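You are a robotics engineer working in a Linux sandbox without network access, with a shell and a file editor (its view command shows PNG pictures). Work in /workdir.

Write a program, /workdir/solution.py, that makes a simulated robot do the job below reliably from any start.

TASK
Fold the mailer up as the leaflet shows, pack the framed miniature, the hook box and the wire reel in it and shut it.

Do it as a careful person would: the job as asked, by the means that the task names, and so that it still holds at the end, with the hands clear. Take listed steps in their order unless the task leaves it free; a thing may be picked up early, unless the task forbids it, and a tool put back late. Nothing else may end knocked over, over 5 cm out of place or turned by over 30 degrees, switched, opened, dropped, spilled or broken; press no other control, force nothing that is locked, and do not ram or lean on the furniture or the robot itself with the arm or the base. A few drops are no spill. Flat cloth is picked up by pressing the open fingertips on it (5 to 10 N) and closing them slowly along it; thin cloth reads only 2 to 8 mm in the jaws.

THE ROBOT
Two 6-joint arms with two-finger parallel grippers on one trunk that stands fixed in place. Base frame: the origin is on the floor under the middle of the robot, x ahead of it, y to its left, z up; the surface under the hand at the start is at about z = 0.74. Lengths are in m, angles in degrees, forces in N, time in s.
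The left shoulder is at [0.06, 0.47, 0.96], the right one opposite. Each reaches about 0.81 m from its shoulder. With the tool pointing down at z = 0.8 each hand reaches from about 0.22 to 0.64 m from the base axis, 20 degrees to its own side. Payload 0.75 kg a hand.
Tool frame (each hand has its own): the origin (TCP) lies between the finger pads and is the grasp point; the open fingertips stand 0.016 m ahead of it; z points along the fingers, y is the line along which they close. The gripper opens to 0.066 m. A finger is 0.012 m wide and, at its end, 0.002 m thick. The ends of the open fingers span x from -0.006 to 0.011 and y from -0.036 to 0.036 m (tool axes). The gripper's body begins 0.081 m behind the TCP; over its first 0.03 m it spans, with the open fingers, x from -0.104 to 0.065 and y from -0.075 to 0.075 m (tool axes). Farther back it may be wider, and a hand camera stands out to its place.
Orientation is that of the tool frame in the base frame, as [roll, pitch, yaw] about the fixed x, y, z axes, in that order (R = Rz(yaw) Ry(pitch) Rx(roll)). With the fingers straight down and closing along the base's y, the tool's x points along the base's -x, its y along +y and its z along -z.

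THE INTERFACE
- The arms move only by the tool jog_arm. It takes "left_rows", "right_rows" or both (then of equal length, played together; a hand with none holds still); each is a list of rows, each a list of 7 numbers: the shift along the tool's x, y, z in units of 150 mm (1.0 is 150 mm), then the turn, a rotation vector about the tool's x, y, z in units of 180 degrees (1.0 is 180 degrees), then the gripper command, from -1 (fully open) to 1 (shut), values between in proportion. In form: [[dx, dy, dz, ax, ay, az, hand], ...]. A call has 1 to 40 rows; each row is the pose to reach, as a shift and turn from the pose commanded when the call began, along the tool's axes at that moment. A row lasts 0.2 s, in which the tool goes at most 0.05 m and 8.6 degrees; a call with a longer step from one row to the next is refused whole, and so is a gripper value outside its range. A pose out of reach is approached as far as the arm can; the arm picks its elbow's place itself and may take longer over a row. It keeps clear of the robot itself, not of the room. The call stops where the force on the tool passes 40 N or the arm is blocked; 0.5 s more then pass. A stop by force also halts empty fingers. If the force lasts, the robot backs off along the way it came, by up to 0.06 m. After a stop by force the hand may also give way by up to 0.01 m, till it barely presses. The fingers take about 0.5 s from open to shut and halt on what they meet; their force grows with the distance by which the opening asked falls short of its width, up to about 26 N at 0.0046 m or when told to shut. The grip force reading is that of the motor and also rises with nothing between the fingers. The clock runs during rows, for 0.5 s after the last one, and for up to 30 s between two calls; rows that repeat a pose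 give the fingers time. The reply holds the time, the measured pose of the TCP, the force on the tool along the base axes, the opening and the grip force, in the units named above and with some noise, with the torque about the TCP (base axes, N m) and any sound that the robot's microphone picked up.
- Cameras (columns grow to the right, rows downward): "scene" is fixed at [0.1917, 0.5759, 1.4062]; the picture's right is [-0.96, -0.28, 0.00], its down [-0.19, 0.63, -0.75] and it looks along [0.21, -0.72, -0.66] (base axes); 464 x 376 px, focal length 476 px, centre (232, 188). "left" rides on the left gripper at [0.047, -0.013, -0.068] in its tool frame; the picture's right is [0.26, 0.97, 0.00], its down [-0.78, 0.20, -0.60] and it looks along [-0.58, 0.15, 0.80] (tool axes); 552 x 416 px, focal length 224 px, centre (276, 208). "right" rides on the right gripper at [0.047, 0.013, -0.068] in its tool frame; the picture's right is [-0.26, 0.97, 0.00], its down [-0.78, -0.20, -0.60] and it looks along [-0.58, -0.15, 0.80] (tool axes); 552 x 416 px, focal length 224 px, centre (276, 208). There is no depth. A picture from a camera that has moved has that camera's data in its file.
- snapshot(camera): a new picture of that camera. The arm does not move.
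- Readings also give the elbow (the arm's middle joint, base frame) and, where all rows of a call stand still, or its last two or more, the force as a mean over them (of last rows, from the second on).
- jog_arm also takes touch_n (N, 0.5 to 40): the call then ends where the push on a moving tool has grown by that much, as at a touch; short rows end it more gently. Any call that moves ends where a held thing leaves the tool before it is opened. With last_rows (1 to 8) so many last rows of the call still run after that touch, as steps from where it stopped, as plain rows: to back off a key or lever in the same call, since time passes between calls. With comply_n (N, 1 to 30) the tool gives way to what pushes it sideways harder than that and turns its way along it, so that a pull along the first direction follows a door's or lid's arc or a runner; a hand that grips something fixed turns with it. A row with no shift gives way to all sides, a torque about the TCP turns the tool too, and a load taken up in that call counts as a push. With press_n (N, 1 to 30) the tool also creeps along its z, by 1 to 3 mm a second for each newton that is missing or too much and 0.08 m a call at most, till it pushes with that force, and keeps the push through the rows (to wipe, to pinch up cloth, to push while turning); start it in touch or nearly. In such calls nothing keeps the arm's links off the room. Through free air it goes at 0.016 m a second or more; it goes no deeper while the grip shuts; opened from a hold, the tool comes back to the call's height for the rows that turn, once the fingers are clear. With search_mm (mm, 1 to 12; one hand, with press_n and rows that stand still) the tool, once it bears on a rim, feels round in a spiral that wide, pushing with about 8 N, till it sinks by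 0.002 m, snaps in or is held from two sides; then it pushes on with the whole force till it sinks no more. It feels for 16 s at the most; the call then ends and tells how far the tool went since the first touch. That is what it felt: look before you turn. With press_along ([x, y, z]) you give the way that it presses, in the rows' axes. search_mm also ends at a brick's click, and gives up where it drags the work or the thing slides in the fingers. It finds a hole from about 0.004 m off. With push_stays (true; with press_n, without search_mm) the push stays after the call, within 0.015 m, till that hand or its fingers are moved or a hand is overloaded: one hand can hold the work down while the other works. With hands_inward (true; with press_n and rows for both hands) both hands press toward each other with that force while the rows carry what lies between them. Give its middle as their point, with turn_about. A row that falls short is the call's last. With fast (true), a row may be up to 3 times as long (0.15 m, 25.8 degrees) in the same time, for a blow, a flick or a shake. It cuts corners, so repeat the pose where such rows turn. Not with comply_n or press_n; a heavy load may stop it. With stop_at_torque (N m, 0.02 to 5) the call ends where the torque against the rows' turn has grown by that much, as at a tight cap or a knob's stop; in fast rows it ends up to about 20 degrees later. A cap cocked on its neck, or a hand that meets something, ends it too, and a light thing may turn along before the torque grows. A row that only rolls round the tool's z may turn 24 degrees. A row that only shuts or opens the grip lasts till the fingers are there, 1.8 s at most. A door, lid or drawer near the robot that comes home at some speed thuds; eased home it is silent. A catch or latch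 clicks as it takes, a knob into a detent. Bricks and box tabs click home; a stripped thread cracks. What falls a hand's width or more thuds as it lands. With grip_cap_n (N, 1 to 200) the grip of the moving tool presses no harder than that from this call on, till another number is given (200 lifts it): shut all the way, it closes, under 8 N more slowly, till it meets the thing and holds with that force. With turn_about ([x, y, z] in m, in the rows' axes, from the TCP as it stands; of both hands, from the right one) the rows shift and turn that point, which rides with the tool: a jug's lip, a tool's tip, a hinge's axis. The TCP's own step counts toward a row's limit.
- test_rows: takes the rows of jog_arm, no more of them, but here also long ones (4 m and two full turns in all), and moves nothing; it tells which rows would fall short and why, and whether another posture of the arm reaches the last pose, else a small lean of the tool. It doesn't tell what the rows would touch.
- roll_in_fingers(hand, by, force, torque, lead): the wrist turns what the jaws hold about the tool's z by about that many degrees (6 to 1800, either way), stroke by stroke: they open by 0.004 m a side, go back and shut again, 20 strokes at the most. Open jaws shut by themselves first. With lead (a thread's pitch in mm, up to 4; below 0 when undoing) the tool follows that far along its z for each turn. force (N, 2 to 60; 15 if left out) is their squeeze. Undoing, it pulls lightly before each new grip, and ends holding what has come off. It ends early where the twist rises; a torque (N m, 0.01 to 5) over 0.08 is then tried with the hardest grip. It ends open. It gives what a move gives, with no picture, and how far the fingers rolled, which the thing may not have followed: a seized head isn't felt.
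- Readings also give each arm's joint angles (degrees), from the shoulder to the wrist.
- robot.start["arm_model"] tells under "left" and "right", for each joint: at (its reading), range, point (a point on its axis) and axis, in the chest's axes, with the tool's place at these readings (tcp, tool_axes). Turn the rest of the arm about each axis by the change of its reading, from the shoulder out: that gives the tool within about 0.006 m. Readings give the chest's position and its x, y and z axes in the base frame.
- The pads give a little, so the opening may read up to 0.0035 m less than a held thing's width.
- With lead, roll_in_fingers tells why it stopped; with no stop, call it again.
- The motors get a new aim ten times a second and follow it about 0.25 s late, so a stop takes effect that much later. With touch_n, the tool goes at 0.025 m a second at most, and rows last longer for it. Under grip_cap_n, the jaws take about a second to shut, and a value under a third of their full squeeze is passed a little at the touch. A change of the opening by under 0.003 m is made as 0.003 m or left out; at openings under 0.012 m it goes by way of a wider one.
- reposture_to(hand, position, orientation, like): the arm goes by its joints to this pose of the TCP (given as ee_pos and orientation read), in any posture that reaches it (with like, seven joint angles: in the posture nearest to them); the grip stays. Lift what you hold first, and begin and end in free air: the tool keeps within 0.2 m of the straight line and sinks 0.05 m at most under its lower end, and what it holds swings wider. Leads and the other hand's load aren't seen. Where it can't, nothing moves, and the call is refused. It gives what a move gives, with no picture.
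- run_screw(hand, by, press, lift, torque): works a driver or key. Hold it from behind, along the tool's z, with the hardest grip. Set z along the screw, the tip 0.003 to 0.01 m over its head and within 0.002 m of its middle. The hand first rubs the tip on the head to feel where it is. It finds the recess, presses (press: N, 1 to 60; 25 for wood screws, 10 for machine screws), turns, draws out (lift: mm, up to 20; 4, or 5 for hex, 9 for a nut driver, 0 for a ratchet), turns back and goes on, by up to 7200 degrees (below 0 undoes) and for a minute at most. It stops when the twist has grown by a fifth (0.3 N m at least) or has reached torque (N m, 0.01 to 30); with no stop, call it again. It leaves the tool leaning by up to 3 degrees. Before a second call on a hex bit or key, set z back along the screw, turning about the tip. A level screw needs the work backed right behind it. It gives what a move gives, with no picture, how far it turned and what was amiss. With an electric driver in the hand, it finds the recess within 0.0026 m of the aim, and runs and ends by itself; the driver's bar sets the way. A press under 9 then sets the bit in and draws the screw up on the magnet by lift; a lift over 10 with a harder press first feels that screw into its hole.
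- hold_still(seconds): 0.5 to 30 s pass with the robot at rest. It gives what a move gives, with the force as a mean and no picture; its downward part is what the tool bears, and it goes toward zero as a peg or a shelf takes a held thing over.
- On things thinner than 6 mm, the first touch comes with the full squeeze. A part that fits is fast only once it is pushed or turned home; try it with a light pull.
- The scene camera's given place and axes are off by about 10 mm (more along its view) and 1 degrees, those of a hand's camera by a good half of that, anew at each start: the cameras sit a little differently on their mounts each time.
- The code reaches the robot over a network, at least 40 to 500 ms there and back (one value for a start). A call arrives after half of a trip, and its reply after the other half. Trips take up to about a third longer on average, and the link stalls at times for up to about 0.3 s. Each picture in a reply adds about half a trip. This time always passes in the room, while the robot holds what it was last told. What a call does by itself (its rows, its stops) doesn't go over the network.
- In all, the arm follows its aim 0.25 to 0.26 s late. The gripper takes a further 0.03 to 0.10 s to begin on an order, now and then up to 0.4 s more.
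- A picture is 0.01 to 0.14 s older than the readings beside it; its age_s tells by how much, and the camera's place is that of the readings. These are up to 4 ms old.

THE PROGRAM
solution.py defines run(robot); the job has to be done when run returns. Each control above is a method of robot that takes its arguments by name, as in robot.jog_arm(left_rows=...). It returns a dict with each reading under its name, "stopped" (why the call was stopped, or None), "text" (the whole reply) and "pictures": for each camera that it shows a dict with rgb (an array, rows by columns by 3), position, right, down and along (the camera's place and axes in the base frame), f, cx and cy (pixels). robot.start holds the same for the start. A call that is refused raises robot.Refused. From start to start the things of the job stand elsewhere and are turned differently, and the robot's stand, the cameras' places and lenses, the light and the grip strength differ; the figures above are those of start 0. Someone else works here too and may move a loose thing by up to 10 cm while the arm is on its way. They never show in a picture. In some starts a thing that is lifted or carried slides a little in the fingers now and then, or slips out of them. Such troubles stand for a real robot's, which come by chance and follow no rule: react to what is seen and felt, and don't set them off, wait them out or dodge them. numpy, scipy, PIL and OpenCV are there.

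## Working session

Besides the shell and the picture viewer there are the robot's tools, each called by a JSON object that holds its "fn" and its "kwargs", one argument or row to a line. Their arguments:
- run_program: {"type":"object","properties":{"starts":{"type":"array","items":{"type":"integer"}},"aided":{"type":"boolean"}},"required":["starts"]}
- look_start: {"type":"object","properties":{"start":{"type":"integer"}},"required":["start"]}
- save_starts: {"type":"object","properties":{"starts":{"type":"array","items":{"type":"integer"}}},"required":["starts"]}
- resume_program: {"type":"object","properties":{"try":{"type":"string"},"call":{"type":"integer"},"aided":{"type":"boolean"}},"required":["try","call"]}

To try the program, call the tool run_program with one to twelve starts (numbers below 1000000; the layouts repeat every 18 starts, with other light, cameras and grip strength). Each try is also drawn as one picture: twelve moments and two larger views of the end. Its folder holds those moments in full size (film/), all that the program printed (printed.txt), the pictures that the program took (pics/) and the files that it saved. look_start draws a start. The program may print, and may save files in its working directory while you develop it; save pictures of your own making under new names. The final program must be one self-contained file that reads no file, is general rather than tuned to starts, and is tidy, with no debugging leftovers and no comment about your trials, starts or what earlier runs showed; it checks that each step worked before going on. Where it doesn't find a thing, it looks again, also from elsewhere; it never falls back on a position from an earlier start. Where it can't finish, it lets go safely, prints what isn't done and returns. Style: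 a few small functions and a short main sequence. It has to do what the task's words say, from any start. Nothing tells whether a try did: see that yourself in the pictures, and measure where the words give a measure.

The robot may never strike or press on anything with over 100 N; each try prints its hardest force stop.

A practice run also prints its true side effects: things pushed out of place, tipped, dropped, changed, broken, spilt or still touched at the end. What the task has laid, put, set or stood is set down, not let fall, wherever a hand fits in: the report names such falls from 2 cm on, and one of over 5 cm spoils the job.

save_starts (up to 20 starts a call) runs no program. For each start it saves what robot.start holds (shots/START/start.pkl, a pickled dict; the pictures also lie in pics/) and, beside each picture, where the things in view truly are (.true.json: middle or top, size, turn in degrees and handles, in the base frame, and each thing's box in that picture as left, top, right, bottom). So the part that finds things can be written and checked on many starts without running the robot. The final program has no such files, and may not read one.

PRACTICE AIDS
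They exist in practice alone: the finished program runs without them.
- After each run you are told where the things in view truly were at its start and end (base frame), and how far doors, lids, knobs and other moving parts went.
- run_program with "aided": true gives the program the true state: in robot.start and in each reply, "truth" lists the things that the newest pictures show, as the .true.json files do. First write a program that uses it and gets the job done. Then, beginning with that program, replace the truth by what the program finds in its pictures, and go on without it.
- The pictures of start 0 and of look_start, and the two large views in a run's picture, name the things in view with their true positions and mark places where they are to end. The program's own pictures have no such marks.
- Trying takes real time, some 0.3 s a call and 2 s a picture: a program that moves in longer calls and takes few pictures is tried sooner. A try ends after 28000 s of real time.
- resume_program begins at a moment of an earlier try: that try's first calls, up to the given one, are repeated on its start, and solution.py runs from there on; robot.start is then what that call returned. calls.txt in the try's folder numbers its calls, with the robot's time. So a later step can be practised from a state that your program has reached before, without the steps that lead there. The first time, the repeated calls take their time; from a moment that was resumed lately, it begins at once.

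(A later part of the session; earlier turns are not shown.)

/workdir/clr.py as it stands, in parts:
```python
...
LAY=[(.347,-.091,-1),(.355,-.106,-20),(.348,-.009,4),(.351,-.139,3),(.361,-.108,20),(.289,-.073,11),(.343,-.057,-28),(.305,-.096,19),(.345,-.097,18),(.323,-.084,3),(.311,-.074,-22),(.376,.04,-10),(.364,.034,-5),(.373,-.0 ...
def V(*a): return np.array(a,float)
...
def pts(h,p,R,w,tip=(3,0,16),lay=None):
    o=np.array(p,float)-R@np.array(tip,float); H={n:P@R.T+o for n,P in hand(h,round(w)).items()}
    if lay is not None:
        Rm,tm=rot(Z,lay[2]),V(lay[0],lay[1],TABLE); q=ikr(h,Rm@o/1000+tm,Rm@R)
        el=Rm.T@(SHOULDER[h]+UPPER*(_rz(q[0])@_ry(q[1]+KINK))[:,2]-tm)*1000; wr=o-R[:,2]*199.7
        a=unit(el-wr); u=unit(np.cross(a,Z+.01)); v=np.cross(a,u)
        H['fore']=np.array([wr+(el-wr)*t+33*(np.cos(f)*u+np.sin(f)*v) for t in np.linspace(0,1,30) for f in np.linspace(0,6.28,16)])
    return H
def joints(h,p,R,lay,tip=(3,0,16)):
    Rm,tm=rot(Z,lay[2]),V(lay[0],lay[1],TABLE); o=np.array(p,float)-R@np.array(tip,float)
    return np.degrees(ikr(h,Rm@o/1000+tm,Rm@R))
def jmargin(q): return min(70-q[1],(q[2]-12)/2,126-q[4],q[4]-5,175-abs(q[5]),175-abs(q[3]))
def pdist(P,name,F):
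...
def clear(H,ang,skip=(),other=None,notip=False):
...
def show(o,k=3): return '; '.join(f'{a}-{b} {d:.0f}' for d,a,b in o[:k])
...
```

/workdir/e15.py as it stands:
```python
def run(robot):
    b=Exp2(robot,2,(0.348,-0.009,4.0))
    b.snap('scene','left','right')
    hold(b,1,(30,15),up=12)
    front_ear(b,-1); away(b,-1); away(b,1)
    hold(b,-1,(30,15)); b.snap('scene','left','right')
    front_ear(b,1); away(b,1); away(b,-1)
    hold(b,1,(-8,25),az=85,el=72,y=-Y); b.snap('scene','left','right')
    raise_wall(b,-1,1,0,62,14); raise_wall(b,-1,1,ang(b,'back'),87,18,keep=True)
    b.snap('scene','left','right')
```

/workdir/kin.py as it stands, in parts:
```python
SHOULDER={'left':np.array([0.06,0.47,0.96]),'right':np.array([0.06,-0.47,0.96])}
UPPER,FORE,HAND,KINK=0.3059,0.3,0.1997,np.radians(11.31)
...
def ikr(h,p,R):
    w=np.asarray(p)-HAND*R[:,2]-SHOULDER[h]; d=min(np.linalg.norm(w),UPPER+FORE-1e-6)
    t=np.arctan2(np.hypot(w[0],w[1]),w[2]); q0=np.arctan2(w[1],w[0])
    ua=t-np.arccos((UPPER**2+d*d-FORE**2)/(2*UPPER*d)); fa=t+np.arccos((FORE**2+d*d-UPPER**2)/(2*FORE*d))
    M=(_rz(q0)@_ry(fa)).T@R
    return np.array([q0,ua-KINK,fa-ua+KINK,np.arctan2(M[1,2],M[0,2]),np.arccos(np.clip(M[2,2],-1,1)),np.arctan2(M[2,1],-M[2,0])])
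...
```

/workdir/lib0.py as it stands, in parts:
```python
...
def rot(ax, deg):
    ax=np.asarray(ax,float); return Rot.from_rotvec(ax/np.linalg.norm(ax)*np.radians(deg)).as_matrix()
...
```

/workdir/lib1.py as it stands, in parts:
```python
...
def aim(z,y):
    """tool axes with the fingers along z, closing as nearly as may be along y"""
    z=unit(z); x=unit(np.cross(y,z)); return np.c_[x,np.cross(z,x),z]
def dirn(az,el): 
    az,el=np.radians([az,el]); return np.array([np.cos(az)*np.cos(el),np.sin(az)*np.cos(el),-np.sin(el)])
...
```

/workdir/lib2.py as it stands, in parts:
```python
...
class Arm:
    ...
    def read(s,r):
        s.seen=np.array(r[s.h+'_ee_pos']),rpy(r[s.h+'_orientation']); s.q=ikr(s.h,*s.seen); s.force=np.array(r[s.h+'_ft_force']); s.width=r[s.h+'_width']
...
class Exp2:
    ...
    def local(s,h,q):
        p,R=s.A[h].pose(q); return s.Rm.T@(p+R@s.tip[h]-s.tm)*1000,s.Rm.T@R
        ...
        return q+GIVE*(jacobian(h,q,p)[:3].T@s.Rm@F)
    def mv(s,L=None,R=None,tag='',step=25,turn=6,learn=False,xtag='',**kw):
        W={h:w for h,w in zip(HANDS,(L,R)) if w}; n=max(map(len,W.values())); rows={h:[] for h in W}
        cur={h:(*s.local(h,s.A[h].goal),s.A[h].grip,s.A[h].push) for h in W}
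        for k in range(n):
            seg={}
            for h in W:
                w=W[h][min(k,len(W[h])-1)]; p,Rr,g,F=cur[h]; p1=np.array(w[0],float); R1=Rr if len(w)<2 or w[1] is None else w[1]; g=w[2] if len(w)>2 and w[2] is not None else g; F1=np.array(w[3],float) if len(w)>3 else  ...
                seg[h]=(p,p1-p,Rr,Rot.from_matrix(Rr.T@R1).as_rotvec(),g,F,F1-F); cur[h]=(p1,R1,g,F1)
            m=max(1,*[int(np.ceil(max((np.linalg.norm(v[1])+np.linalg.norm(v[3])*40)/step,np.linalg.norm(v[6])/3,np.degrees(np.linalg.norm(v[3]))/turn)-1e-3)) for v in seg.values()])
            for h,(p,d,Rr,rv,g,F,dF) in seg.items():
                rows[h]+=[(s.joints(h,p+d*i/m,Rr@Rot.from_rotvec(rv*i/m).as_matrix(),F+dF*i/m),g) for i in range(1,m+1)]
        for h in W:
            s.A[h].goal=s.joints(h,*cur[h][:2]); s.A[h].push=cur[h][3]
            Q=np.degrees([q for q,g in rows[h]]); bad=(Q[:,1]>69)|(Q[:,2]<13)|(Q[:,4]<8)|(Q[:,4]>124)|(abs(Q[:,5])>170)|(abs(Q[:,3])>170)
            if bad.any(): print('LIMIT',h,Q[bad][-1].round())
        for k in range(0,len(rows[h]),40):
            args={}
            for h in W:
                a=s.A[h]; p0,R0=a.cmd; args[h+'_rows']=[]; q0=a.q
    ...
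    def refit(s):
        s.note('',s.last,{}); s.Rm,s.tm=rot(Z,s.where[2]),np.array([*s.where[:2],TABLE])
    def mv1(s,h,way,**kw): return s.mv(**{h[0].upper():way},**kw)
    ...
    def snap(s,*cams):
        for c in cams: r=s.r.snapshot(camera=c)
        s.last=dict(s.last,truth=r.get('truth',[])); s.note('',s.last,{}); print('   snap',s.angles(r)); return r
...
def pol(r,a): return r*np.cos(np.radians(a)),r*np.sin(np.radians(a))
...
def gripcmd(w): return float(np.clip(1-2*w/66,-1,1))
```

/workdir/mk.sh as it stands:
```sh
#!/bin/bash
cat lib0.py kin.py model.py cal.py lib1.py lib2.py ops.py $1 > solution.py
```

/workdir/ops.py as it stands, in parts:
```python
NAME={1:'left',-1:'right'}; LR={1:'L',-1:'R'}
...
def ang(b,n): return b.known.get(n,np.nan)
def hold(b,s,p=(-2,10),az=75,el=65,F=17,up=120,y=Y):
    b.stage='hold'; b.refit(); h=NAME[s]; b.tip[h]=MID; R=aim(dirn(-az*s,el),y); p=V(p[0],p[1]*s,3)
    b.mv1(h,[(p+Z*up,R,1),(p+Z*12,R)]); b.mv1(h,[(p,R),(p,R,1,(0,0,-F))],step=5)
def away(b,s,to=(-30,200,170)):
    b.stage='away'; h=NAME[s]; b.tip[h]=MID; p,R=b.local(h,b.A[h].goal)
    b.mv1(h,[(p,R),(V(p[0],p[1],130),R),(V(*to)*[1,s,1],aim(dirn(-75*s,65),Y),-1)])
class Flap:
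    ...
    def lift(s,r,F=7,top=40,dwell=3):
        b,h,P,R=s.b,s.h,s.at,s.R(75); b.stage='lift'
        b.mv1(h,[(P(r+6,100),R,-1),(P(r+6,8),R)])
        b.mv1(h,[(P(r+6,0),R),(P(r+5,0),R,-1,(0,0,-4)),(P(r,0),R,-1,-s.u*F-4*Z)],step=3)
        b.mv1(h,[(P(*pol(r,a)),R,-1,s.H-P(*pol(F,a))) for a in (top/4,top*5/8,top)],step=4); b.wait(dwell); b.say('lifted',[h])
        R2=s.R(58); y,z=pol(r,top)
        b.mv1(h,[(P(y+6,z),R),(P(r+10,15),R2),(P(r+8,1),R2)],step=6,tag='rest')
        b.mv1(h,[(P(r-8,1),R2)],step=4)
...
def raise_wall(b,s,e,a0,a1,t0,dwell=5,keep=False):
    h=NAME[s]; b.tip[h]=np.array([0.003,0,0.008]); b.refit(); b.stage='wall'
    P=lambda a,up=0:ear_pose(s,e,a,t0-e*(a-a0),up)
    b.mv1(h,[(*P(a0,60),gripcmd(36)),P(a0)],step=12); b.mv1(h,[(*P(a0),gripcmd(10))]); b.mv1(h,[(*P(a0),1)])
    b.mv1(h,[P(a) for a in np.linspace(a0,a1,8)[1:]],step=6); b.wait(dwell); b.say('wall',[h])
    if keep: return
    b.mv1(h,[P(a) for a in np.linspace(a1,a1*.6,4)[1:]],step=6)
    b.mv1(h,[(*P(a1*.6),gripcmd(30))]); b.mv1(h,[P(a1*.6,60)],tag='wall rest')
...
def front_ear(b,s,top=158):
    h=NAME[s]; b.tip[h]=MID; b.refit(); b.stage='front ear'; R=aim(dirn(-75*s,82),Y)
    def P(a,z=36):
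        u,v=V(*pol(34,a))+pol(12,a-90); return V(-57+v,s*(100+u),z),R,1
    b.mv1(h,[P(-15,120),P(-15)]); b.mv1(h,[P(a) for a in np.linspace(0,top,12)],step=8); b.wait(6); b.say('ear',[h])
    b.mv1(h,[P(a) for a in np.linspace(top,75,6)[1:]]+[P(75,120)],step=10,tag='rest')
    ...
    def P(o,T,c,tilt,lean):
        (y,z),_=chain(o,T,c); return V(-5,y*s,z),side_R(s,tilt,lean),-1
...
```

```bash
cd /workdir && cat >> clr.py <<'E'
def shifted(l,x=0.36):
    d=max(0,x-l[0])/np.cos(np.radians(l[2])); return (l[0]+d*np.cos(np.radians(l[2])),l[1]+d*np.sin(np.radians(l[2])),l[2])
LAY2=[shifted(l) for l in LAY]
def orient(az,el,spin):
    R=aim(dirn(az,el),Y); return R@rot(Z,spin)
def thin(H,k=4): return {n:P[::k] for n,P in H.items()}
def best(h,f,x0,lo,hi,angs,w=0,other=None,lays=None,skip=('base',),n=400,seed=0,tip=(3,0,16)):
    """f(x)->(p,R); maximises the least of clearance and joint margin"""
    rs=np.random.RandomState(seed); lo,hi=V(*lo),V(*hi); lays=lays or LAY2
    def score(x):
        p,R=f(x); H=thin(pts(h,p,R,w,tip)); o=sorted(sum([[c for c in clear(H,a,skip=skip,notip=True,other=other) if not(c[1][0]=='f' and c[2]=='table')] for a in angs],[]))
        jm=[jmargin(joints(h,p,R,l,tip)) for l in lays]; return min(o[0][0],min(jm)*3+6),o,jm
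    x=V(*x0); s=score(x)
    for i in range(n):
        y=np.clip(x+rs.randn(len(x))*(hi-lo)*0.2*(1-i/n)**1.5*(rs.rand(len(x))<.6),lo,hi); t=score(y)
        if t[0]>s[0]: x,s=y,t
    print(x.round().astype(int),round(s[0],1),show(s[1]),'| joints',np.round(s[2]).astype(int).tolist()); return x
E
cat > t1.py <<'E'
from clr import *
import sys
A=dict(front=88,back=88,bearL=92,bearR=92,fearL=92,fearR=92)
f=lambda x:((x[0],x[1],3),orient(*x[2:]))
for sp in ((0,90),(180,-90))[int(sys.argv[1])]:
    best('left',f,(0,30,-75,70,sp),(-25,-10,-120,45,sp-45),(25,65,-30,90,sp+45),[A],n=250)
E
time (python3 t1.py 0 & python3 t1.py 1; wait)
```

```text
[  25   23 -109   90  -17] -20.1 f--back 0; f--lid 0; motor-lid 0 | joints [-9, -9, 14, -9, -9, 2, -9, -9, -9, -9, -9, 18, 19, -9, -9, -9, -9, -9]
[ 25  24 -86  89  83] -20.1 f+-back 0; motor-tuck 0; rail-lid 0 | joints [-9, -9, 14, -9, -9, 2, -9, -6, -9, -9, -9, 19, 20, -9, -9, -9, -9, -9]
[  25  -10 -120   89  135] -20.1 cam-lid 0; f+-back 0; f+-lid 0 | joints [-9, -9, 6, -9, -9, -9, -9, -9, -9, -9, -9, 14, 15, -9, -9, -9, -9, -9]
[  25  -10 -120   90 -135] -20.1 cam-lid 0; f--back 0; f--lid 0 | joints [-9, -9, 7, -9, -9, -9, -9, -9, -9, -9, -9, -3, -1, -9, -9, -9, -9, -9]
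real	0m10.387s
user	0m19.567s
sys	0m0.168s
```

```bash
cd /workdir && python3 - <<'E'
s=open('clr.py').read()
s=s.replace("""    return np.degrees(ikr(h,Rm@o/1000+tm,Rm@R))
""","""    q=np.degrees(ikr(h,Rm@o/1000+tm,Rm@R)); q[1]+=max(0,np.linalg.norm(Rm@o/1000+tm-HAND*(Rm@R)[:,2]-SHOULDER[h])-0.6059)*1000
    return q
""").replace("def jmargin(q): return min(70-q[1],(q[2]-12)/2,","def jmargin(q): return min(70-q[1],(q[2]-2)/2 if q[1]<70 else 99,")
open('clr.py','w').write(s)
E
time (python3 t1.py 0 & python3 t1.py 1; wait)
```

```text
[  2  42 -30  61   1] 3.6 brk-lid 4; rail-front 4; rail-fearL 4 | joints [20, 18, 20, 11, 12, 23, 17, 19, 16, 21, 20, 6, 9, 19, 11, 9, 18, 14]
[-11  65 -72  67 102] 0.0 f+-bearL 0; f+-fearL 0; f--fearL 0 | joints [24, 18, 14, 18, 23, 18, 21, 21, 23, 23, 19, 21, 17, 21, -1, 16, 23, 20]
[  1  49 -36  73 178] 10.5 rail-fearL 10; cam-lid 10; f--fearL 11 | joints [18, 14, 29, 7, 12, 22, 20, 18, 16, 19, 16, 22, 22, 19, 2, 5, 17, 12]
[-11  65 -72  67 -78] 0.0 f+-fearL 0; f--bearL 0; f--fearL 0 | joints [24, 18, 14, 18, 7, 17, 21, 10, 12, 22, 19, 21, 16, 21, -2, 17, 22, 21]
real	0m10.501s
user	0m19.942s
sys	0m0.052s
```

```bash
cd /workdir && sed -i 's/hold(b,1,(-8,25),az=85,el=72,y=-Y)/hold(b,1,(0,45),az=38,el=73,y=-Y)/' e15.py && ./mk.sh e15.py
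```

```text
(no output)
```

{"fn": "resume_program", "kwargs": {
  "try": "030_start2",
  "call": 68,
  "aided": true
}}

```text
start 2: the program ran to its end; ended at 315 s after 47 calls; force stops 0; side effects: mailer right back ear is still touched; mailer front is still touched; picture: runs/031_start2/film.png
truly, at the start (base frame, m): mailer middle [0.348, -0.009, 0.741], turned -86.0 degrees; framed miniature middle [0.528, 0.241, 0.748], turned 60.0 degrees; mailer inside top [0.352, -0.008, 0.743], turned -86.0 degrees; hook box middle [0.414, -0.351, 0.748], turned -44.0 degrees; wire reel middle [0.52, -0.318, 0.748], turned -110.0 degrees; mailer right inner wall middle [0.363, -0.212, 0.741], turned to 0.0 degrees (shut 90.0, open 0.0); mailer right wall top middle [0.36, -0.178, 0.741], turned to 0.0 degrees (shut 90.0, open 0.0); mailer right outer wall middle [0.358, -0.143, 0.741], turned to -0.0 degrees (shut 90.0, open 0.0); mailer right back ear middle [0.441, -0.126, 0.741], turned to 0.0 degrees (shut 90.0, open 0.0); mailer right front ear middle [0.273, -0.138, 0.741], turned to -0.0 degrees (shut 90.0, open 0.0); mailer left outer wall middle [0.339, 0.126, 0.741], turned to -0.0 degrees (shut 90.0, open 0.0); mailer left back ear middle [0.423, 0.121, 0.741], turned to 0.0 degrees (shut 90.0, open 0.0); mailer right lid wing middle [0.525, -0.112, 0.741], turned to 0.0 degrees (shut 90.0, open 0.0); mailer left wall top middle [0.336, 0.161, 0.741], turned to 0.0 degrees (shut 90.0, open 0.0); mailer back wall middle [0.434, -0.003, 0.741], turned to -0.0 degrees (shut 90.0, open 0.0); mailer left front ear middle [0.255, 0.109, 0.741], turned to -0.0 degrees (shut 90.0, open 0.0)
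truly, at the end (base frame, m): mailer middle [0.287, -0.016, 0.746], turned -85.0 degrees; framed miniature middle [0.528, 0.241, 0.748], turned 60.0 degrees; mailer inside top [0.291, -0.016, 0.747], turned -85.0 degrees; hook box middle [0.414, -0.351, 0.748], turned -44.0 degrees; wire reel middle [0.52, -0.318, 0.748], turned -110.0 degrees; mailer right back ear middle [0.372, -0.109, 0.782], turned to 89.7 degrees (shut 90.0, open 0.0); mailer right outer wall middle [0.3, -0.151, 0.746], turned to 0.4 degrees (shut 90.0, open 0.0); mailer right lid wing middle [0.461, -0.116, 0.786], turned to 1.0 degrees (shut 90.0, open 0.0); mailer back wall middle [0.371, -0.008, 0.76], turned to 13.7 degrees (shut 90.0, open 0.0); mailer right wall top middle [0.303, -0.185, 0.746], turned to 0.6 degrees (shut 90.0, open 0.0); mailer left back ear middle [0.353, 0.089, 0.782], turned to 92.5 degrees (shut 90.0, open 0.0); mailer right inner wall middle [0.307, -0.219, 0.747], turned to -0.2 degrees (shut 90.0, open 0.0); mailer lid middle [0.45, -0.001, 0.786], turned to 0.3 degrees (shut 90.0, open 0.0); mailer left outer wall middle [0.275, 0.118, 0.746], turned to 0.2 degrees (shut 90.0, open 0.0); mailer left lid wing middle [0.439, 0.114, 0.786], turned to 1.2 degrees (shut 90.0, open 0.0); mailer left front ear middle [0.216, 0.101, 0.771], turned to 1.1 degrees (shut 90.0, open 0.0)
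truly, parts that move: mailer right inner wall turns from 90 (shut) to 0 (open) degrees: 0 at the start, -0.2 to 0 on the way, -0.2 at the end; mailer right wall top turns from 90 (shut) to 0 (open) degrees: 0 at the start, 0 to 1 on the way, 0.6 at the end; mailer right outer wall turns from 90 (shut) to 0 (open) degrees: -0 at the start, -0 to 0.6 on the way, 0.4 at the end; mailer right back ear turns from 90 (shut) to 0 (open) degrees: 0 at the start, 0 to 91.8 on the way, 89.7 at the end; mailer right front ear turns from 90 (shut) to 0 (open) degrees: -0 at the start, -12.7 to 1.3 on the way, -1.3 at the end; mailer left outer wall turns from 90 (shut) to 0 (open) degrees: -0 at the start, -0 to 0.7 on the way, 0.2 at the end; mailer left back ear turns from 90 (shut) to 0 (open) degrees: 0 at the start, 0 to 92.8 on the way, 92.5 at the end; mailer right lid wing turns from 90 (shut) to 0 (open) degrees: 0 at the start, 0 to 1.1 on the way, 1 at the end
   snap front=83 bearL=93 bearR=90
ear R[-36.3,-71.1,36.5] e[-3,2,0] F[-5,-4,2] w0 front=117 topR=1 M[4,1,1] 3 t0
rest R[-26.2,-121.5,119.4] e[1,-1,-1] F[0,0,-4] w0 front=83 fearR=1 M[4,1,1] 3 t0
   snap 
ear L[-37.3,69.4,36.9] e[-4,-4,1] F[-3,4,1] w0 front=124 fearL=-1 M[0,-1,1] -1 t0
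rest L[-25.8,120.4,120.9] e[1,0,1] F[0,-1,-2] w0 front=83 fearL=1 M[0,-1,1] -1 t0
LIMIT left [-58.  12. 112.  12.  32. 174.]
['left hand out of reach, approached as far as the arm can: row 19 (row 19: joint 6 at its end (1 is at the shoulder); short by 0.008 m and 7.0 degrees)']
LIMIT left [-58.  14. 111.  11.  30. 171.]
['left hand out of reach, approached as far as the arm can: row 2 (row 2: joint 6 at its end (1 is at the shoulder); short by 0.005 m and 2.0 degrees)']
   snap fearR=-1
wall R[47.3,-102.1,45.9] e[1,-2,0] F[2,0,5] w2 back=14 wingR=1 M[-23,-1,8] -1 t6
wall rest R[41.4,-100.2,99.9] e[0,0,0] F[4,5,-3] w30 back=-0 bearR=88 M[-21,-2,2] 0 t0
wall R[31.1,-100.9,40.3] e[3,-1,2] F[1,0,4] w2 back=14 wingL=1 bearR=90 M[-42,-1,6] -1 t4
   snap  M[-43,0,6] -1 t4
```

```bash
cd /workdir && python3 - <<'E'
s=open('lib2.py').read()
s=s.replace("learn=False,xtag='',**kw):","learn=False,xtag='',free=False,**kw):")
s=s.replace("""            for h,(p,d,Rr,rv,g,F,dF) in seg.items():
""","""            if k in (free if isinstance(free,tuple) else (0,) if free else ()):
                Q={h:(s.joints(h,p,Rr),s.joints(h,*cur[h][:2])) for h,(p,d,Rr,*_) in seg.items()}
                m=max(m,*[int(np.degrees(abs(b-a).sum())/7)+1 for a,b in Q.values()])
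                for h,(a,b) in Q.items(): rows[h]+=[(a+(b-a)*i/m,seg[h][4]) for i in range(1,m+1)]
                continue
            for h,(p,d,Rr,rv,g,F,dF) in seg.items():
""")
open('lib2.py','w').write(s)
s=open('ops.py').read()
s=s.replace("b.mv1(h,[(p+Z*up,R,1),(p+Z*12,R)]);","b.mv1(h,[(p+Z*up,R,1),(p+Z*12,R)],free=True);")
s=s.replace("(V(*to)*[1,s,1],aim(dirn(-75*s,65),Y),-1)])","(V(*to)*[1,s,1],aim(dirn(-75*s,65),Y),-1)],free=(2,))")
s=s.replace("b.mv1(h,[(P(r+6,100),R,-1),(P(r+6,8),R)])","b.mv1(h,[(P(r+6,100),R,-1),(P(r+6,8),R)],free=True)")
s=s.replace("b.mv1(h,[P(-15,120),P(-15)])","b.mv1(h,[P(-15,120),P(-15)],free=True)").replace("V(-57+v,","V(-62+v,")
s+='''
def grip_front(b,s,a=80,y=35,F=10):
    h=NAME[s]; b.tip[h]=np.array([0.003,0,0.008]); b.refit(); b.stage='grip front'
    R=rot(Y,a-90)@aim(dirn(-90*s,72),X*s); x,z=pol(48,a); p=V(-54-x,y*s,z+1.5)
    b.mv1(h,[(p-R[:,2]*80,R,gripcmd(40)),(p,R)],free=True,step=15); b.mv1(h,[(p,R,gripcmd(10))]); b.mv1(h,[(p,R,1)]); b.mv1(h,[(p,R,1,(0,0,-F))],tag='gripped')
def ungrip(b,s,d=80):
    h=NAME[s]; p,R=b.local(h,b.A[h].goal); b.mv1(h,[(p,R)]); b.mv1(h,[(p,R,gripcmd(36))]); b.mv1(h,[(p-R[:,2]*d,R)],step=15)
'''
open('ops.py','w').write(s)
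E
cat > t1.py <<'E'
from clr import *
for s,h in ((1,'left'),(-1,'right')):
  for c in (1,-1):
    R=rot(Y,-10)@aim(dirn(-90*s,72),X*s*c); p=(-62,35*s,48); print(h,c,R[:,0].round(1),[joints(h,p,R,LAY2[i]).round().tolist()[3:] for i in (2,3,4,14)])
E
python3 t1.py
cat > e15.py <<'E'
def run(robot):
    b=Exp2(robot,2,(0.348,-0.009,4.0))
    b.snap('scene','left','right')
    away(b,1); grip_front(b,1)
    front_ear(b,-1); away(b,-1); ungrip(b,1); away(b,1)
    grip_front(b,-1); b.snap('scene','left','right')
    front_ear(b,1); away(b,1); ungrip(b,-1); away(b,-1)
    hold(b,1,(0,45),az=38,el=73,y=-Y); b.snap('scene','left','right')
    raise_wall(b,-1,1,0,62,14); raise_wall(b,-1,1,ang(b,'back'),87,18,keep=True)
    b.snap('scene','left','right')
E
./mk.sh e15.py
```

```text
left 1 [ 0.1  1.  -0.3] [[4.0, 29.0, 21.0], [5.0, 49.0, 17.0], [13.0, 50.0, -6.0], [-19.0, 55.0, 88.0]]
left -1 [-0.1 -1.   0.3] [[4.0, 28.0, -158.0], [5.0, 47.0, -163.0], [13.0, 49.0, 173.0], [-19.0, 55.0, -91.0]]
right 1 [ 0.1 -1.  -0.3] [[5.0, 27.0, -40.0], [21.0, 17.0, -66.0], [30.0, 25.0, -94.0], [-23.0, 33.0, 24.0]]
right -1 [-0.1  1.   0.3] [[5.0, 26.0, 139.0], [23.0, 16.0, 112.0], [31.0, 25.0, 85.0], [-23.0, 32.0, -155.0]]
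```

```bash
cd /workdir && sed -i 's/def grip_front(b,s,a=80,y=35/def grip_front(b,s,a=80,y=55/' ops.py && ./mk.sh e15.py
```

```text
(no output)
```

{"fn": "resume_program", "kwargs": {
  "try": "030_start2",
  "call": 68,
  "aided": true
}}

```text
start 2: the program ran to its end; ended at 356 s after 57 calls; force stops 0; side effects: mailer is still touched; mailer right back ear is still touched; picture: runs/032_start2/film.png
truly, at the start (base frame, m): mailer middle [0.348, -0.009, 0.741], turned -86.0 degrees; framed miniature middle [0.528, 0.241, 0.748], turned 60.0 degrees; mailer inside top [0.352, -0.008, 0.743], turned -86.0 degrees; hook box middle [0.414, -0.351, 0.748], turned -44.0 degrees; wire reel middle [0.52, -0.318, 0.748], turned -110.0 degrees; mailer right inner wall middle [0.363, -0.212, 0.741], turned to 0.0 degrees (shut 90.0, open 0.0); mailer right wall top middle [0.36, -0.178, 0.741], turned to 0.0 degrees (shut 90.0, open 0.0); mailer right outer wall middle [0.358, -0.143, 0.741], turned to -0.0 degrees (shut 90.0, open 0.0); mailer right back ear middle [0.441, -0.126, 0.741], turned to 0.0 degrees (shut 90.0, open 0.0); mailer right front ear middle [0.273, -0.138, 0.741], turned to -0.0 degrees (shut 90.0, open 0.0); mailer left outer wall middle [0.339, 0.126, 0.741], turned to -0.0 degrees (shut 90.0, open 0.0); mailer left back ear middle [0.423, 0.121, 0.741], turned to 0.0 degrees (shut 90.0, open 0.0); mailer right lid wing middle [0.525, -0.112, 0.741], turned to 0.0 degrees (shut 90.0, open 0.0); mailer left wall top middle [0.336, 0.161, 0.741], turned to 0.0 degrees (shut 90.0, open 0.0); mailer back wall middle [0.434, -0.003, 0.741], turned to -0.0 degrees (shut 90.0, open 0.0); mailer left front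 ear middle [0.255, 0.109, 0.741], turned to -0.0 degrees (shut 90.0, open 0.0)
truly, at the end (base frame, m): mailer middle [0.348, -0.011, 0.741], turned -87.0 degrees; framed miniature middle [0.528, 0.241, 0.748], turned 60.0 degrees; mailer inside top [0.352, -0.011, 0.743], turned -87.0 degrees; hook box middle [0.414, -0.351, 0.748], turned -44.0 degrees; wire reel middle [0.52, -0.318, 0.748], turned -110.0 degrees; mailer right back ear middle [0.385, -0.11, 0.773], turned to 89.0 degrees (shut 90.0, open 0.0); mailer left front ear middle [0.308, 0.088, 0.775], turned to 89.5 degrees (shut 90.0, open 0.0); mailer right outer wall middle [0.354, -0.146, 0.742], turned to 0.0 degrees (shut 90.0, open 0.0); mailer right front ear middle [0.317, -0.112, 0.775], turned to 91.0 degrees (shut 90.0, open 0.0); mailer left back ear middle [0.376, 0.089, 0.773], turned to 92.6 degrees (shut 90.0, open 0.0); mailer front wall middle [0.289, -0.013, 0.772], turned to 79.8 degrees (shut 90.0, open 0.0); mailer right lid wing middle [0.415, -0.123, 0.857], turned to 0.1 degrees (shut 90.0, open 0.0); mailer back wall middle [0.404, -0.008, 0.773], turned to 86.5 degrees (shut 90.0, open 0.0); mailer right wall top middle [0.356, -0.181, 0.742], turned to -0.0 degrees (shut 90.0, open 0.0); mailer left outer wall middle [0.343, 0.124, 0.742], turned to 0.0 degrees (shut 90.0, open 0.0); mailer right inner wall middle [0.357, -0.215, 0.742], turned to -0.0 degrees (shut 90.0, open 0.0)
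truly, parts that move: mailer right inner wall turns from 90 (shut) to 0 (open) degrees: 0 at the start, 0 to 0 on the way, -0 at the end; mailer right wall top turns from 90 (shut) to 0 (open) degrees: 0 at the start, 0 to 0 on the way, -0 at the end; mailer right outer wall turns from 90 (shut) to 0 (open) degrees: -0 at the start, -0 to 0.1 on the way, 0 at the end; mailer right back ear turns from 90 (shut) to 0 (open) degrees: 0 at the start, 0 to 89.7 on the way, 89 at the end; mailer right front ear turns from 90 (shut) to 0 (open) degrees: -0 at the start, -0.9 to 154.4 on the way, 91 at the end; mailer left outer wall turns from 90 (shut) to 0 (open) degrees: -0 at the start, -0 to 0.1 on the way, 0 at the end; mailer left back ear turns from 90 (shut) to 0 (open) degrees: 0 at the start, 0 to 92.7 on the way, 92.6 at the end; mailer right lid wing turns from 90 (shut) to 0 (open) degrees: 0 at the start, 0 to 0.1 on the way, 0.1 at the end
   snap front=83 bearL=93 bearR=90
gripped L[-61.7,54.8,47.7] e[1,0,-1] F[2,-4,11] w2 front=80 M[3,0,2] 0 t0
ear R[-35.7,-74.6,35.8] e[2,-2,0] F[-1,-3,1] w0 fearR=154 M[1,2,2] 1 t0
rest R[-32.7,-121.1,120.0] e[0,-1,0] F[0,1,-3] w0 fearR=91 M[1,2,2] 1 t0
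gripped R[-63.4,-54.2,47.1] e[-1,1,-2] F[3,3,10] w2 
   snap front=79
ear L[-35.2,73.7,35.1] e[3,1,-1] F[-1,4,1] w0 fearL=152 M[1,-2,2] -1 t0
rest L[-30.5,120.6,120.4] e[2,0,0] F[1,0,-3] w0 fearL=90 M[0,-2,2] -1 t0
   snap front=80 M[0,-2,1] 0 t0
wall R[44.8,-100.9,43.7] e[-1,-1,-2] F[1,2,2] w2 back=61 M[-1,0,1] -1 t0
wall rest R[42.4,-100.2,100.5] e[1,0,0] F[4,4,-1] w30 back=29 M[-1,0,1] -1 t0
wall R[27.4,-100.9,36.4] e[-1,-1,-2] F[1,1,2] w2 back=86 M[-2,-1,1] 0 t0
   snap  M[-2,-1,1] 0 t0
```

```bash
cd /workdir && ls && cat mk.sh && wc -l *.py && tail -5 runs/032_start2/calls.txt
```

```text
an1.py
an2.py
an3.py
an4.py
an5.py
cal.pkl
cal.py
calib0.py
calib1.py
calib2.py
calib3.py
chk.py
clr.py
e1.py
e10.py
e11.py
e12.py
e13.py
e14.py
e15.py
e2.py
e3.py
e4.py
e5.py
e6.py
e7.py
e8.py
e9.py
kin.py
lib0.py
lib1.py
lib2.py
mk.sh
model.py
mont.py
ops.py
pics
plot.py
runs
shots
solution.py
start0
t1.py
tips.py
v
vis.py
#!/bin/bash
cat lib0.py kin.py model.py cal.py lib1.py lib2.py ops.py $1 > solution.py
   15 an1.py
    2 an2.py
   16 an3.py
    8 an4.py
   16 an5.py
    6 cal.py
   40 calib0.py
   36 calib1.py
   40 calib2.py
   42 calib3.py
   20 chk.py
   85 clr.py
   17 e1.py
   32 e10.py
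   15 e11.py
   13 e12.py
   10 e13.py
   11 e14.py
   10 e15.py
   19 e2.py
   29 e3.py
   21 e4.py
   14 e5.py
   25 e6.py
   16 e7.py
   10 e8.py
   27 e9.py
   25 kin.py
   49 lib0.py
   53 lib1.py
  103 lib2.py
   32 model.py
   15 mont.py
  101 ops.py
   17 plot.py
  379 solution.py
    4 t1.py
   23 tips.py
   54 vis.py
 1450 total
121 347.8 s jog_arm
122 353.7 s hold_still
123 354.1 s snapshot
124 354.6 s snapshot
125 355.2 s snapshot
```

```bash
cd /workdir && cat lib0.py kin.py model.py cal.py lib1.py
```

```text
import numpy as np, cv2, pickle
from scipy.spatial.transform import Rotation as Rot, Slerp
np.set_printoptions(precision=4, suppress=True, linewidth=160)
def rpy(o): return Rot.from_euler('xyz', o, degrees=True).as_matrix()
def to_rpy(R): return Rot.from_matrix(R).as_euler('xyz', degrees=True)
def rot(ax, deg):
    ax=np.asarray(ax,float); return Rot.from_rotvec(ax/np.linalg.norm(ax)*np.radians(deg)).as_matrix()
DOWN=np.diag([-1.,1,-1])
X,Y,Z=np.eye(3)
LOG=[]
class Bot:
    def __init__(s, robot):
        s.r=robot; s.last=robot.start
        s.cmd={h:s.meas(h) for h in ('left','right')}
        s.grip={'left':-1.,'right':-1.}
    def meas(s,h): return np.array(s.last[h+'_ee_pos']), rpy(s.last[h+'_orientation'])
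    def path(s,h,way,step=0.03,turn=7.):
        p,R=s.cmd[h]; g=s.grip[h]; out=[]
        for w in way:
            p1=np.array(w[0],float); R1=w[1]; g=w[2] if len(w)>2 and w[2] is not None else g
            rv=Rot.from_matrix(R.T@R1).as_rotvec()
            n=max(1,int(np.ceil(max(np.linalg.norm(p1-p)/step,np.degrees(np.linalg.norm(rv))/turn))))
            for i in range(1,n+1): out.append((p+(p1-p)*i/n, R@Rot.from_rotvec(rv*i/n).as_matrix(), g))
            p,R=p1,R1
        return out
    def go(s,left=None,right=None,step=0.03,turn=7.,**kw):
        P={h:s.path(h,w,step,turn) for h,w in (('left',left),('right',right)) if w}
        n=max(len(v) for v in P.values())
        for h in P: P[h]+= [P[h][-1]]*(n-len(P[h]))
        for k in range(0,n,40):
            a={}
            for h in P:
                p0,R0=s.cmd[h]
                a[h+'_rows']=[[*map(float,R0.T@(p-p0)/0.15),*map(float,Rot.from_matrix(R0.T@R).as_rotvec()/np.pi),float(g)] for p,R,g in P[h][k:k+40]]
            s.last=s.r.jog_arm(**a,**kw)
            for h in P:
                p,R,g=P[h][k:k+40][-1]; s.cmd[h]=(p,R); s.grip[h]=g
            LOG.append(({h:s.cmd[h] for h in s.cmd},{k:v for k,v in s.last.items() if k!='pictures'}))
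            if s.last['stopped']:
                print('STOP',s.last['stopped'])
                for h in P: s.cmd[h]=s.meas(h)
                break
        return s.last
    def rep(s,h,p,R,**kw):
        s.last=s.r.reposture_to(hand=h,position=[float(v) for v in p],orientation=[float(v) for v in to_rpy(R)],**kw)
        s.cmd[h]=(np.array(p,float),R); return s.last
    def err(s,h):
        p,R=s.meas(h); p0,R0=s.cmd[h]
        return (p-p0)*1000, np.degrees(Rot.from_matrix(R@R0.T).as_rotvec())
SHOULDER={'left':np.array([0.06,0.47,0.96]),'right':np.array([0.06,-0.47,0.96])}
UPPER,FORE,HAND,KINK=0.3059,0.3,0.1997,np.radians(11.31)
def _ry(a): c,s=np.cos(a),np.sin(a); return np.array([[c,0,s],[0,1,0],[-s,0,c]])
def _rz(a): c,s=np.cos(a),np.sin(a); return np.array([[c,-s,0],[s,c,0],[0,0,1]])
def fk(h,q):
    R=_rz(q[0]); Rf=R@_ry(q[1]+q[2]); Rt=Rf@_rz(q[3])@_ry(q[4])@_rz(q[5])
    return SHOULDER[h]+UPPER*(R@_ry(q[1]+KINK))[:,2]+FORE*Rf[:,2]+HAND*Rt[:,2],Rt
def ikr(h,p,R):
    w=np.asarray(p)-HAND*R[:,2]-SHOULDER[h]; d=min(np.linalg.norm(w),UPPER+FORE-1e-6)
    t=np.arctan2(np.hypot(w[0],w[1]),w[2]); q0=np.arctan2(w[1],w[0])
    ua=t-np.arccos((UPPER**2+d*d-FORE**2)/(2*UPPER*d)); fa=t+np.arccos((FORE**2+d*d-UPPER**2)/(2*FORE*d))
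    M=(_rz(q0)@_ry(fa)).T@R
    return np.array([q0,ua-KINK,fa-ua+KINK,np.arctan2(M[1,2],M[0,2]),np.arccos(np.clip(M[2,2],-1,1)),np.arctan2(M[2,1],-M[2,0])])
def ik(h,p,R): return np.degrees(ikr(h,p,R))
def loads(h,q):
    """gravity torque on each joint"""
    R=_rz(q[0]); Rf=R@_ry(q[1]+q[2]); Rw=Rf@_rz(q[3]); Rt=Rw@_ry(q[4])@_rz(q[5])
    el=UPPER*(R@_ry(q[1]+KINK))[:,2]; wr=el+FORE*Rf[:,2]
    m=np.array([0.79,0.73,0.115,0.6]); c=np.array([0.68*el,el+0.19*Rf[:,2],wr+0.047*Rt[:,2],wr+0.105*Rt[:,2]-0.02*Rt[:,0]])
    tq=lambda k,o,a:np.cross((m[k:,None]*(c[k:]-o)).sum(0),[0,0,-9.81])@a
    return np.array([0,tq(0,0*el,R[:,1]),tq(1,el,R[:,1]),tq(2,wr,Rf[:,2]),tq(2,wr,Rw[:,1]),tq(3,wr,Rt[:,2])])
def jacobian(h,q,at):
    R=_rz(q[0]); Rf=R@_ry(q[1]+q[2]); Rw=Rf@_rz(q[3]); Rt=Rw@_ry(q[4])
    el=SHOULDER[h]+UPPER*(R@_ry(q[1]+KINK))[:,2]; wr=el+FORE*Rf[:,2]
    return np.array([np.r_[np.cross(a,at-o),a] for a,o in ((Z,SHOULDER[h]),(R[:,1],SHOULDER[h]),(R[:,1],el),(Rf[:,2],wr),(Rw[:,1],wr),(Rt[:,2],wr))]).T
TABLE=0.74; CARD=0.003
def _mirror(half): return half+[(x,-y) for x,y in half[::-1]]
def _panels():
    """name: (parent, point on the hinge, hinge axis, outline), in mm in the flat blank; x toward the lid, y to the left"""
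    P={'base':(None,(0,0),(0,0),_mirror([(-54,103.2),(54,103.2)])),
       'front':('base',(-54,0),(0,1),_mirror([(-116.5,100),(-54,100)])),
       'back':('base',(54,0),(0,-1),_mirror([(54,100),(117.6,100)])),
       'lid':('back',(117.6,0),(0,-1),_mirror([(117.6,92),(222,92)])),
       'tuck':('lid',(222,0),(0,-1),_mirror([(222,89),(261,89),(270,86.6),(276.6,80),(279,71)]))}
    for side,s in (('L',1),('R',-1)):
        ear=[(56,100),(56,144),(60,148),(100,148),(113,124),(114.5,100)]
        for name,parent,y,pts in (
            ('outer','base',103.2,[(-54.5,103.2),(-54.5,166.3),(54.5,166.3),(54.5,103.2)]),
            ('top','outer'+side,166.3,[(-51,166.3),(-51,173.2),(51,173.2),(51,166.3)]),
            ('inner','top'+side,173.2,[(-51,173.2),(-48,234),(48,234),(51,173.2)]),
            ('fear','front',100,[(-x,y) for x,y in ear]),('bear','back',100,ear),
            ('wing','lid',92,[(118,92),(122,105),(130,117),(145,132),(165,146),(196,146),(214,92)])):
            P[name+side]=(parent,(0,s*y),(s,0),[(x,s*y) for x,y in pts])
    out={}
    for n,(parent,at,axis,pts) in P.items():
        q=np.array(pts,float)/1000
        if np.sum(q[:,0]*np.roll(q[:,1],-1)-q[:,1]*np.roll(q[:,0],-1))<0: q=q[::-1]
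        out[n]=(parent,np.array([*at,0])/1000,np.array([*axis,0.]),np.c_[q,np.zeros(len(q))])
    return out
PANELS=_panels()
def frames(ang):
    F={}
    for n,(parent,at,axis,_) in PANELS.items():
        if parent is None: F[n]=(np.eye(3),np.zeros(3)); continue
        R=cv2.Rodrigues(axis*np.radians(ang.get(n,0.)))[0]; Rp,tp=F[parent]
        F[n]=(Rp@R,tp+Rp@(at-R@at))
    return F
CAL={
(0,'left'):[0.00153, 0.0168, -0.00063, 0.0184, 0.0405, 0.06234, -0.00332, 0.00394, -0.00011, 0.01002, 0.01002, -0.01121, 0.10401, -0.00015, -0.00499, -0.00798, -0.00251, -0.00082, -0.00097, 0.00012, -0.00109],
(0,'right'):[-0.02249, -0.01405, -0.00563, 0.06421, 0.02051, 0.00747, 0.00219, 0.00151, -0.00435, 0.0039, 0.00519, 0.00728, 0.44819, 0.00099, 0.00032, -0.01041, 0.00141, -0.01076, -0.00011, 0.00242, 0.00277],
(2,'left'):[-0.00439, 0.01264, -0.00196, 0.05192, 0.03952, -0.04649, -0.00564, -0.00125, 0.00306, -0.00016, 0.00272, -0.01685, 0.36678, -0.001, 0.00015, 0.0018, 0.00062, -0.00624, -0.00198, 0.00226, 9e-05],
(2,'right'):[-0.00513, 0.00326, -0.00617, 0.01281, 0.01788, 0.04172, -0.0078, -0.00279, 0.00331, -0.00303, 0.00183, -0.00669, 0.3267, -0.00044, 0.00026, -0.00601, -0.00737, 0.00041, -0.00013, 0.0002, 0.00143],
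}
def unit(v): v=np.array(v,float); return v/np.linalg.norm(v)
def aim(z,y):
    """tool axes with the fingers along z, closing as nearly as may be along y"""
    z=unit(z); x=unit(np.cross(y,z)); return np.c_[x,np.cross(z,x),z]
def dirn(az,el): 
    az,el=np.radians([az,el]); return np.array([np.cos(az)*np.cos(el),np.sin(az)*np.cos(el),-np.sin(el)])
SHORT={'mailer front wall':'front','mailer back wall':'back','mailer lid':'lid','mailer tuck flap':'tuck'}
for sd,s_ in (('left','L'),('right','R')):
    for a_,b_ in (('outer wall','outer'),('wall top','top'),('inner wall','inner'),('front ear','fear'),('back ear','bear'),('lid wing','wing')): SHORT[f'mailer {sd} {a_}']=b_+s_
class Exp(Bot):
    def __init__(s,robot,start,M,state=None):
        super().__init__(robot); s.cal={h:np.array(CAL[start,h]) for h in ('left','right')}; s.Rm,s.tm=rot(Z,M[2]),np.array([M[0],M[1],TABLE])
        s.grip={h:float(np.clip(1-2*s.last[h+'_width']/0.066,-1,1)) for h in ('left','right')}
        s.tip={h:np.array([0.003,0,0.016]) for h in ('left','right')}
    def dq(s,h,q):
        d=s.cal[h][:6].copy(); d[1:]+=s.cal[h][13:18]*loads(h,q)[1:]; return d
    def true(s,h):
        q=ikr(h,*s.meas(h)); p,R=fk(h,q+s.dq(h,q)); return s.Rm.T@(p+R@s.tip[h]-s.tm-s.cal[h][18:21]),s.Rm.T@R
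    def tocmd(s,h,p,R):
        R=s.Rm@R; p=s.Rm@(np.array(p,float)/1000)+s.tm+s.cal[h][18:21]-R@s.tip[h]; q=ikr(h,p,R); qd=np.degrees(q)
        if qd[1]>69 or qd[2]<13 or not 10<qd[4]<124 or abs(qd[5])>170 or abs(qd[3])>170: print('LIMIT',h,qd.round())
        return fk(h,q-s.dq(h,q))
    def mv(s,L=None,R=None,tag='',**kw):
        a={h:[(*s.tocmd(h,w[0],w[1]),w[2] if len(w)>2 else None) for w in way] for h,way in (('left',L),('right',R)) if way}
        r=s.go(**a,**kw)
        if 'reach' in r['text']: print([l for l in r['text'].split('\n') if 'reach' in l])
        if tag: s.say(tag,list(a))
        return r
    def say(s,tag,hands=('left','right')):
        r=s.last
        print(tag,*[f"{h[0].upper()} {(s.true(h)[0]*1000).round(1)} F{(s.Rm.T@r[h+'_ft_force']).round(0)} w{r[h+'_width']*1000:.1f}" for h in hands],s.angles(r),*[l for l in r['text'].split('\n') if 'sound' in l or 'hear' in l or 'click' in l])
    def angles(s,r):
        T={t['name']:t for t in r.get('truth',[])}; o=' '.join(f"{SHORT[n]}={T[n]['now']:.0f}" for n in SHORT if n in T and abs(T[n]['now'])>0.6)
        if 'mailer' in T:
            m=T['mailer']; o+=f" M{(s.Rm.T@(m['centre']-s.tm)*1000).round().astype(int).tolist()} {m['yaw']+90-to_rpy(s.Rm)[2]:.0f} t{m['tilt']}"
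        return o
    def snap(s,*cams):
        for c in cams: r=s.r.snapshot(camera=c)
        print('   snap',cams,s.angles(r)); return r
    def at(s,h): return s.true(h)[0]*1000
    def mv1(s,h,way,**kw): return s.mv(**{h[0].upper():way},**kw)
    def fine(s,h,p,R,n=2,tag=''):
        """returns the command offset that puts the tip there"""
        p=np.array(p,float); off=np.zeros(3)
        for i in range(n+1):
            s.mv1(h,[(p+off,R)]); e=p-s.at(h)
            if np.linalg.norm(e)<1 or i==n: break
            off+=e
        if tag: s.say(tag+str(off.round(1)),[h])
        return off
    def M(s):
        m=[t for t in s.last['truth'] if t['name']=='mailer']
        return (s.Rm.T@(m[0]['centre']-s.tm)*1000)*[1,1,0] if m else np.zeros(3)
```

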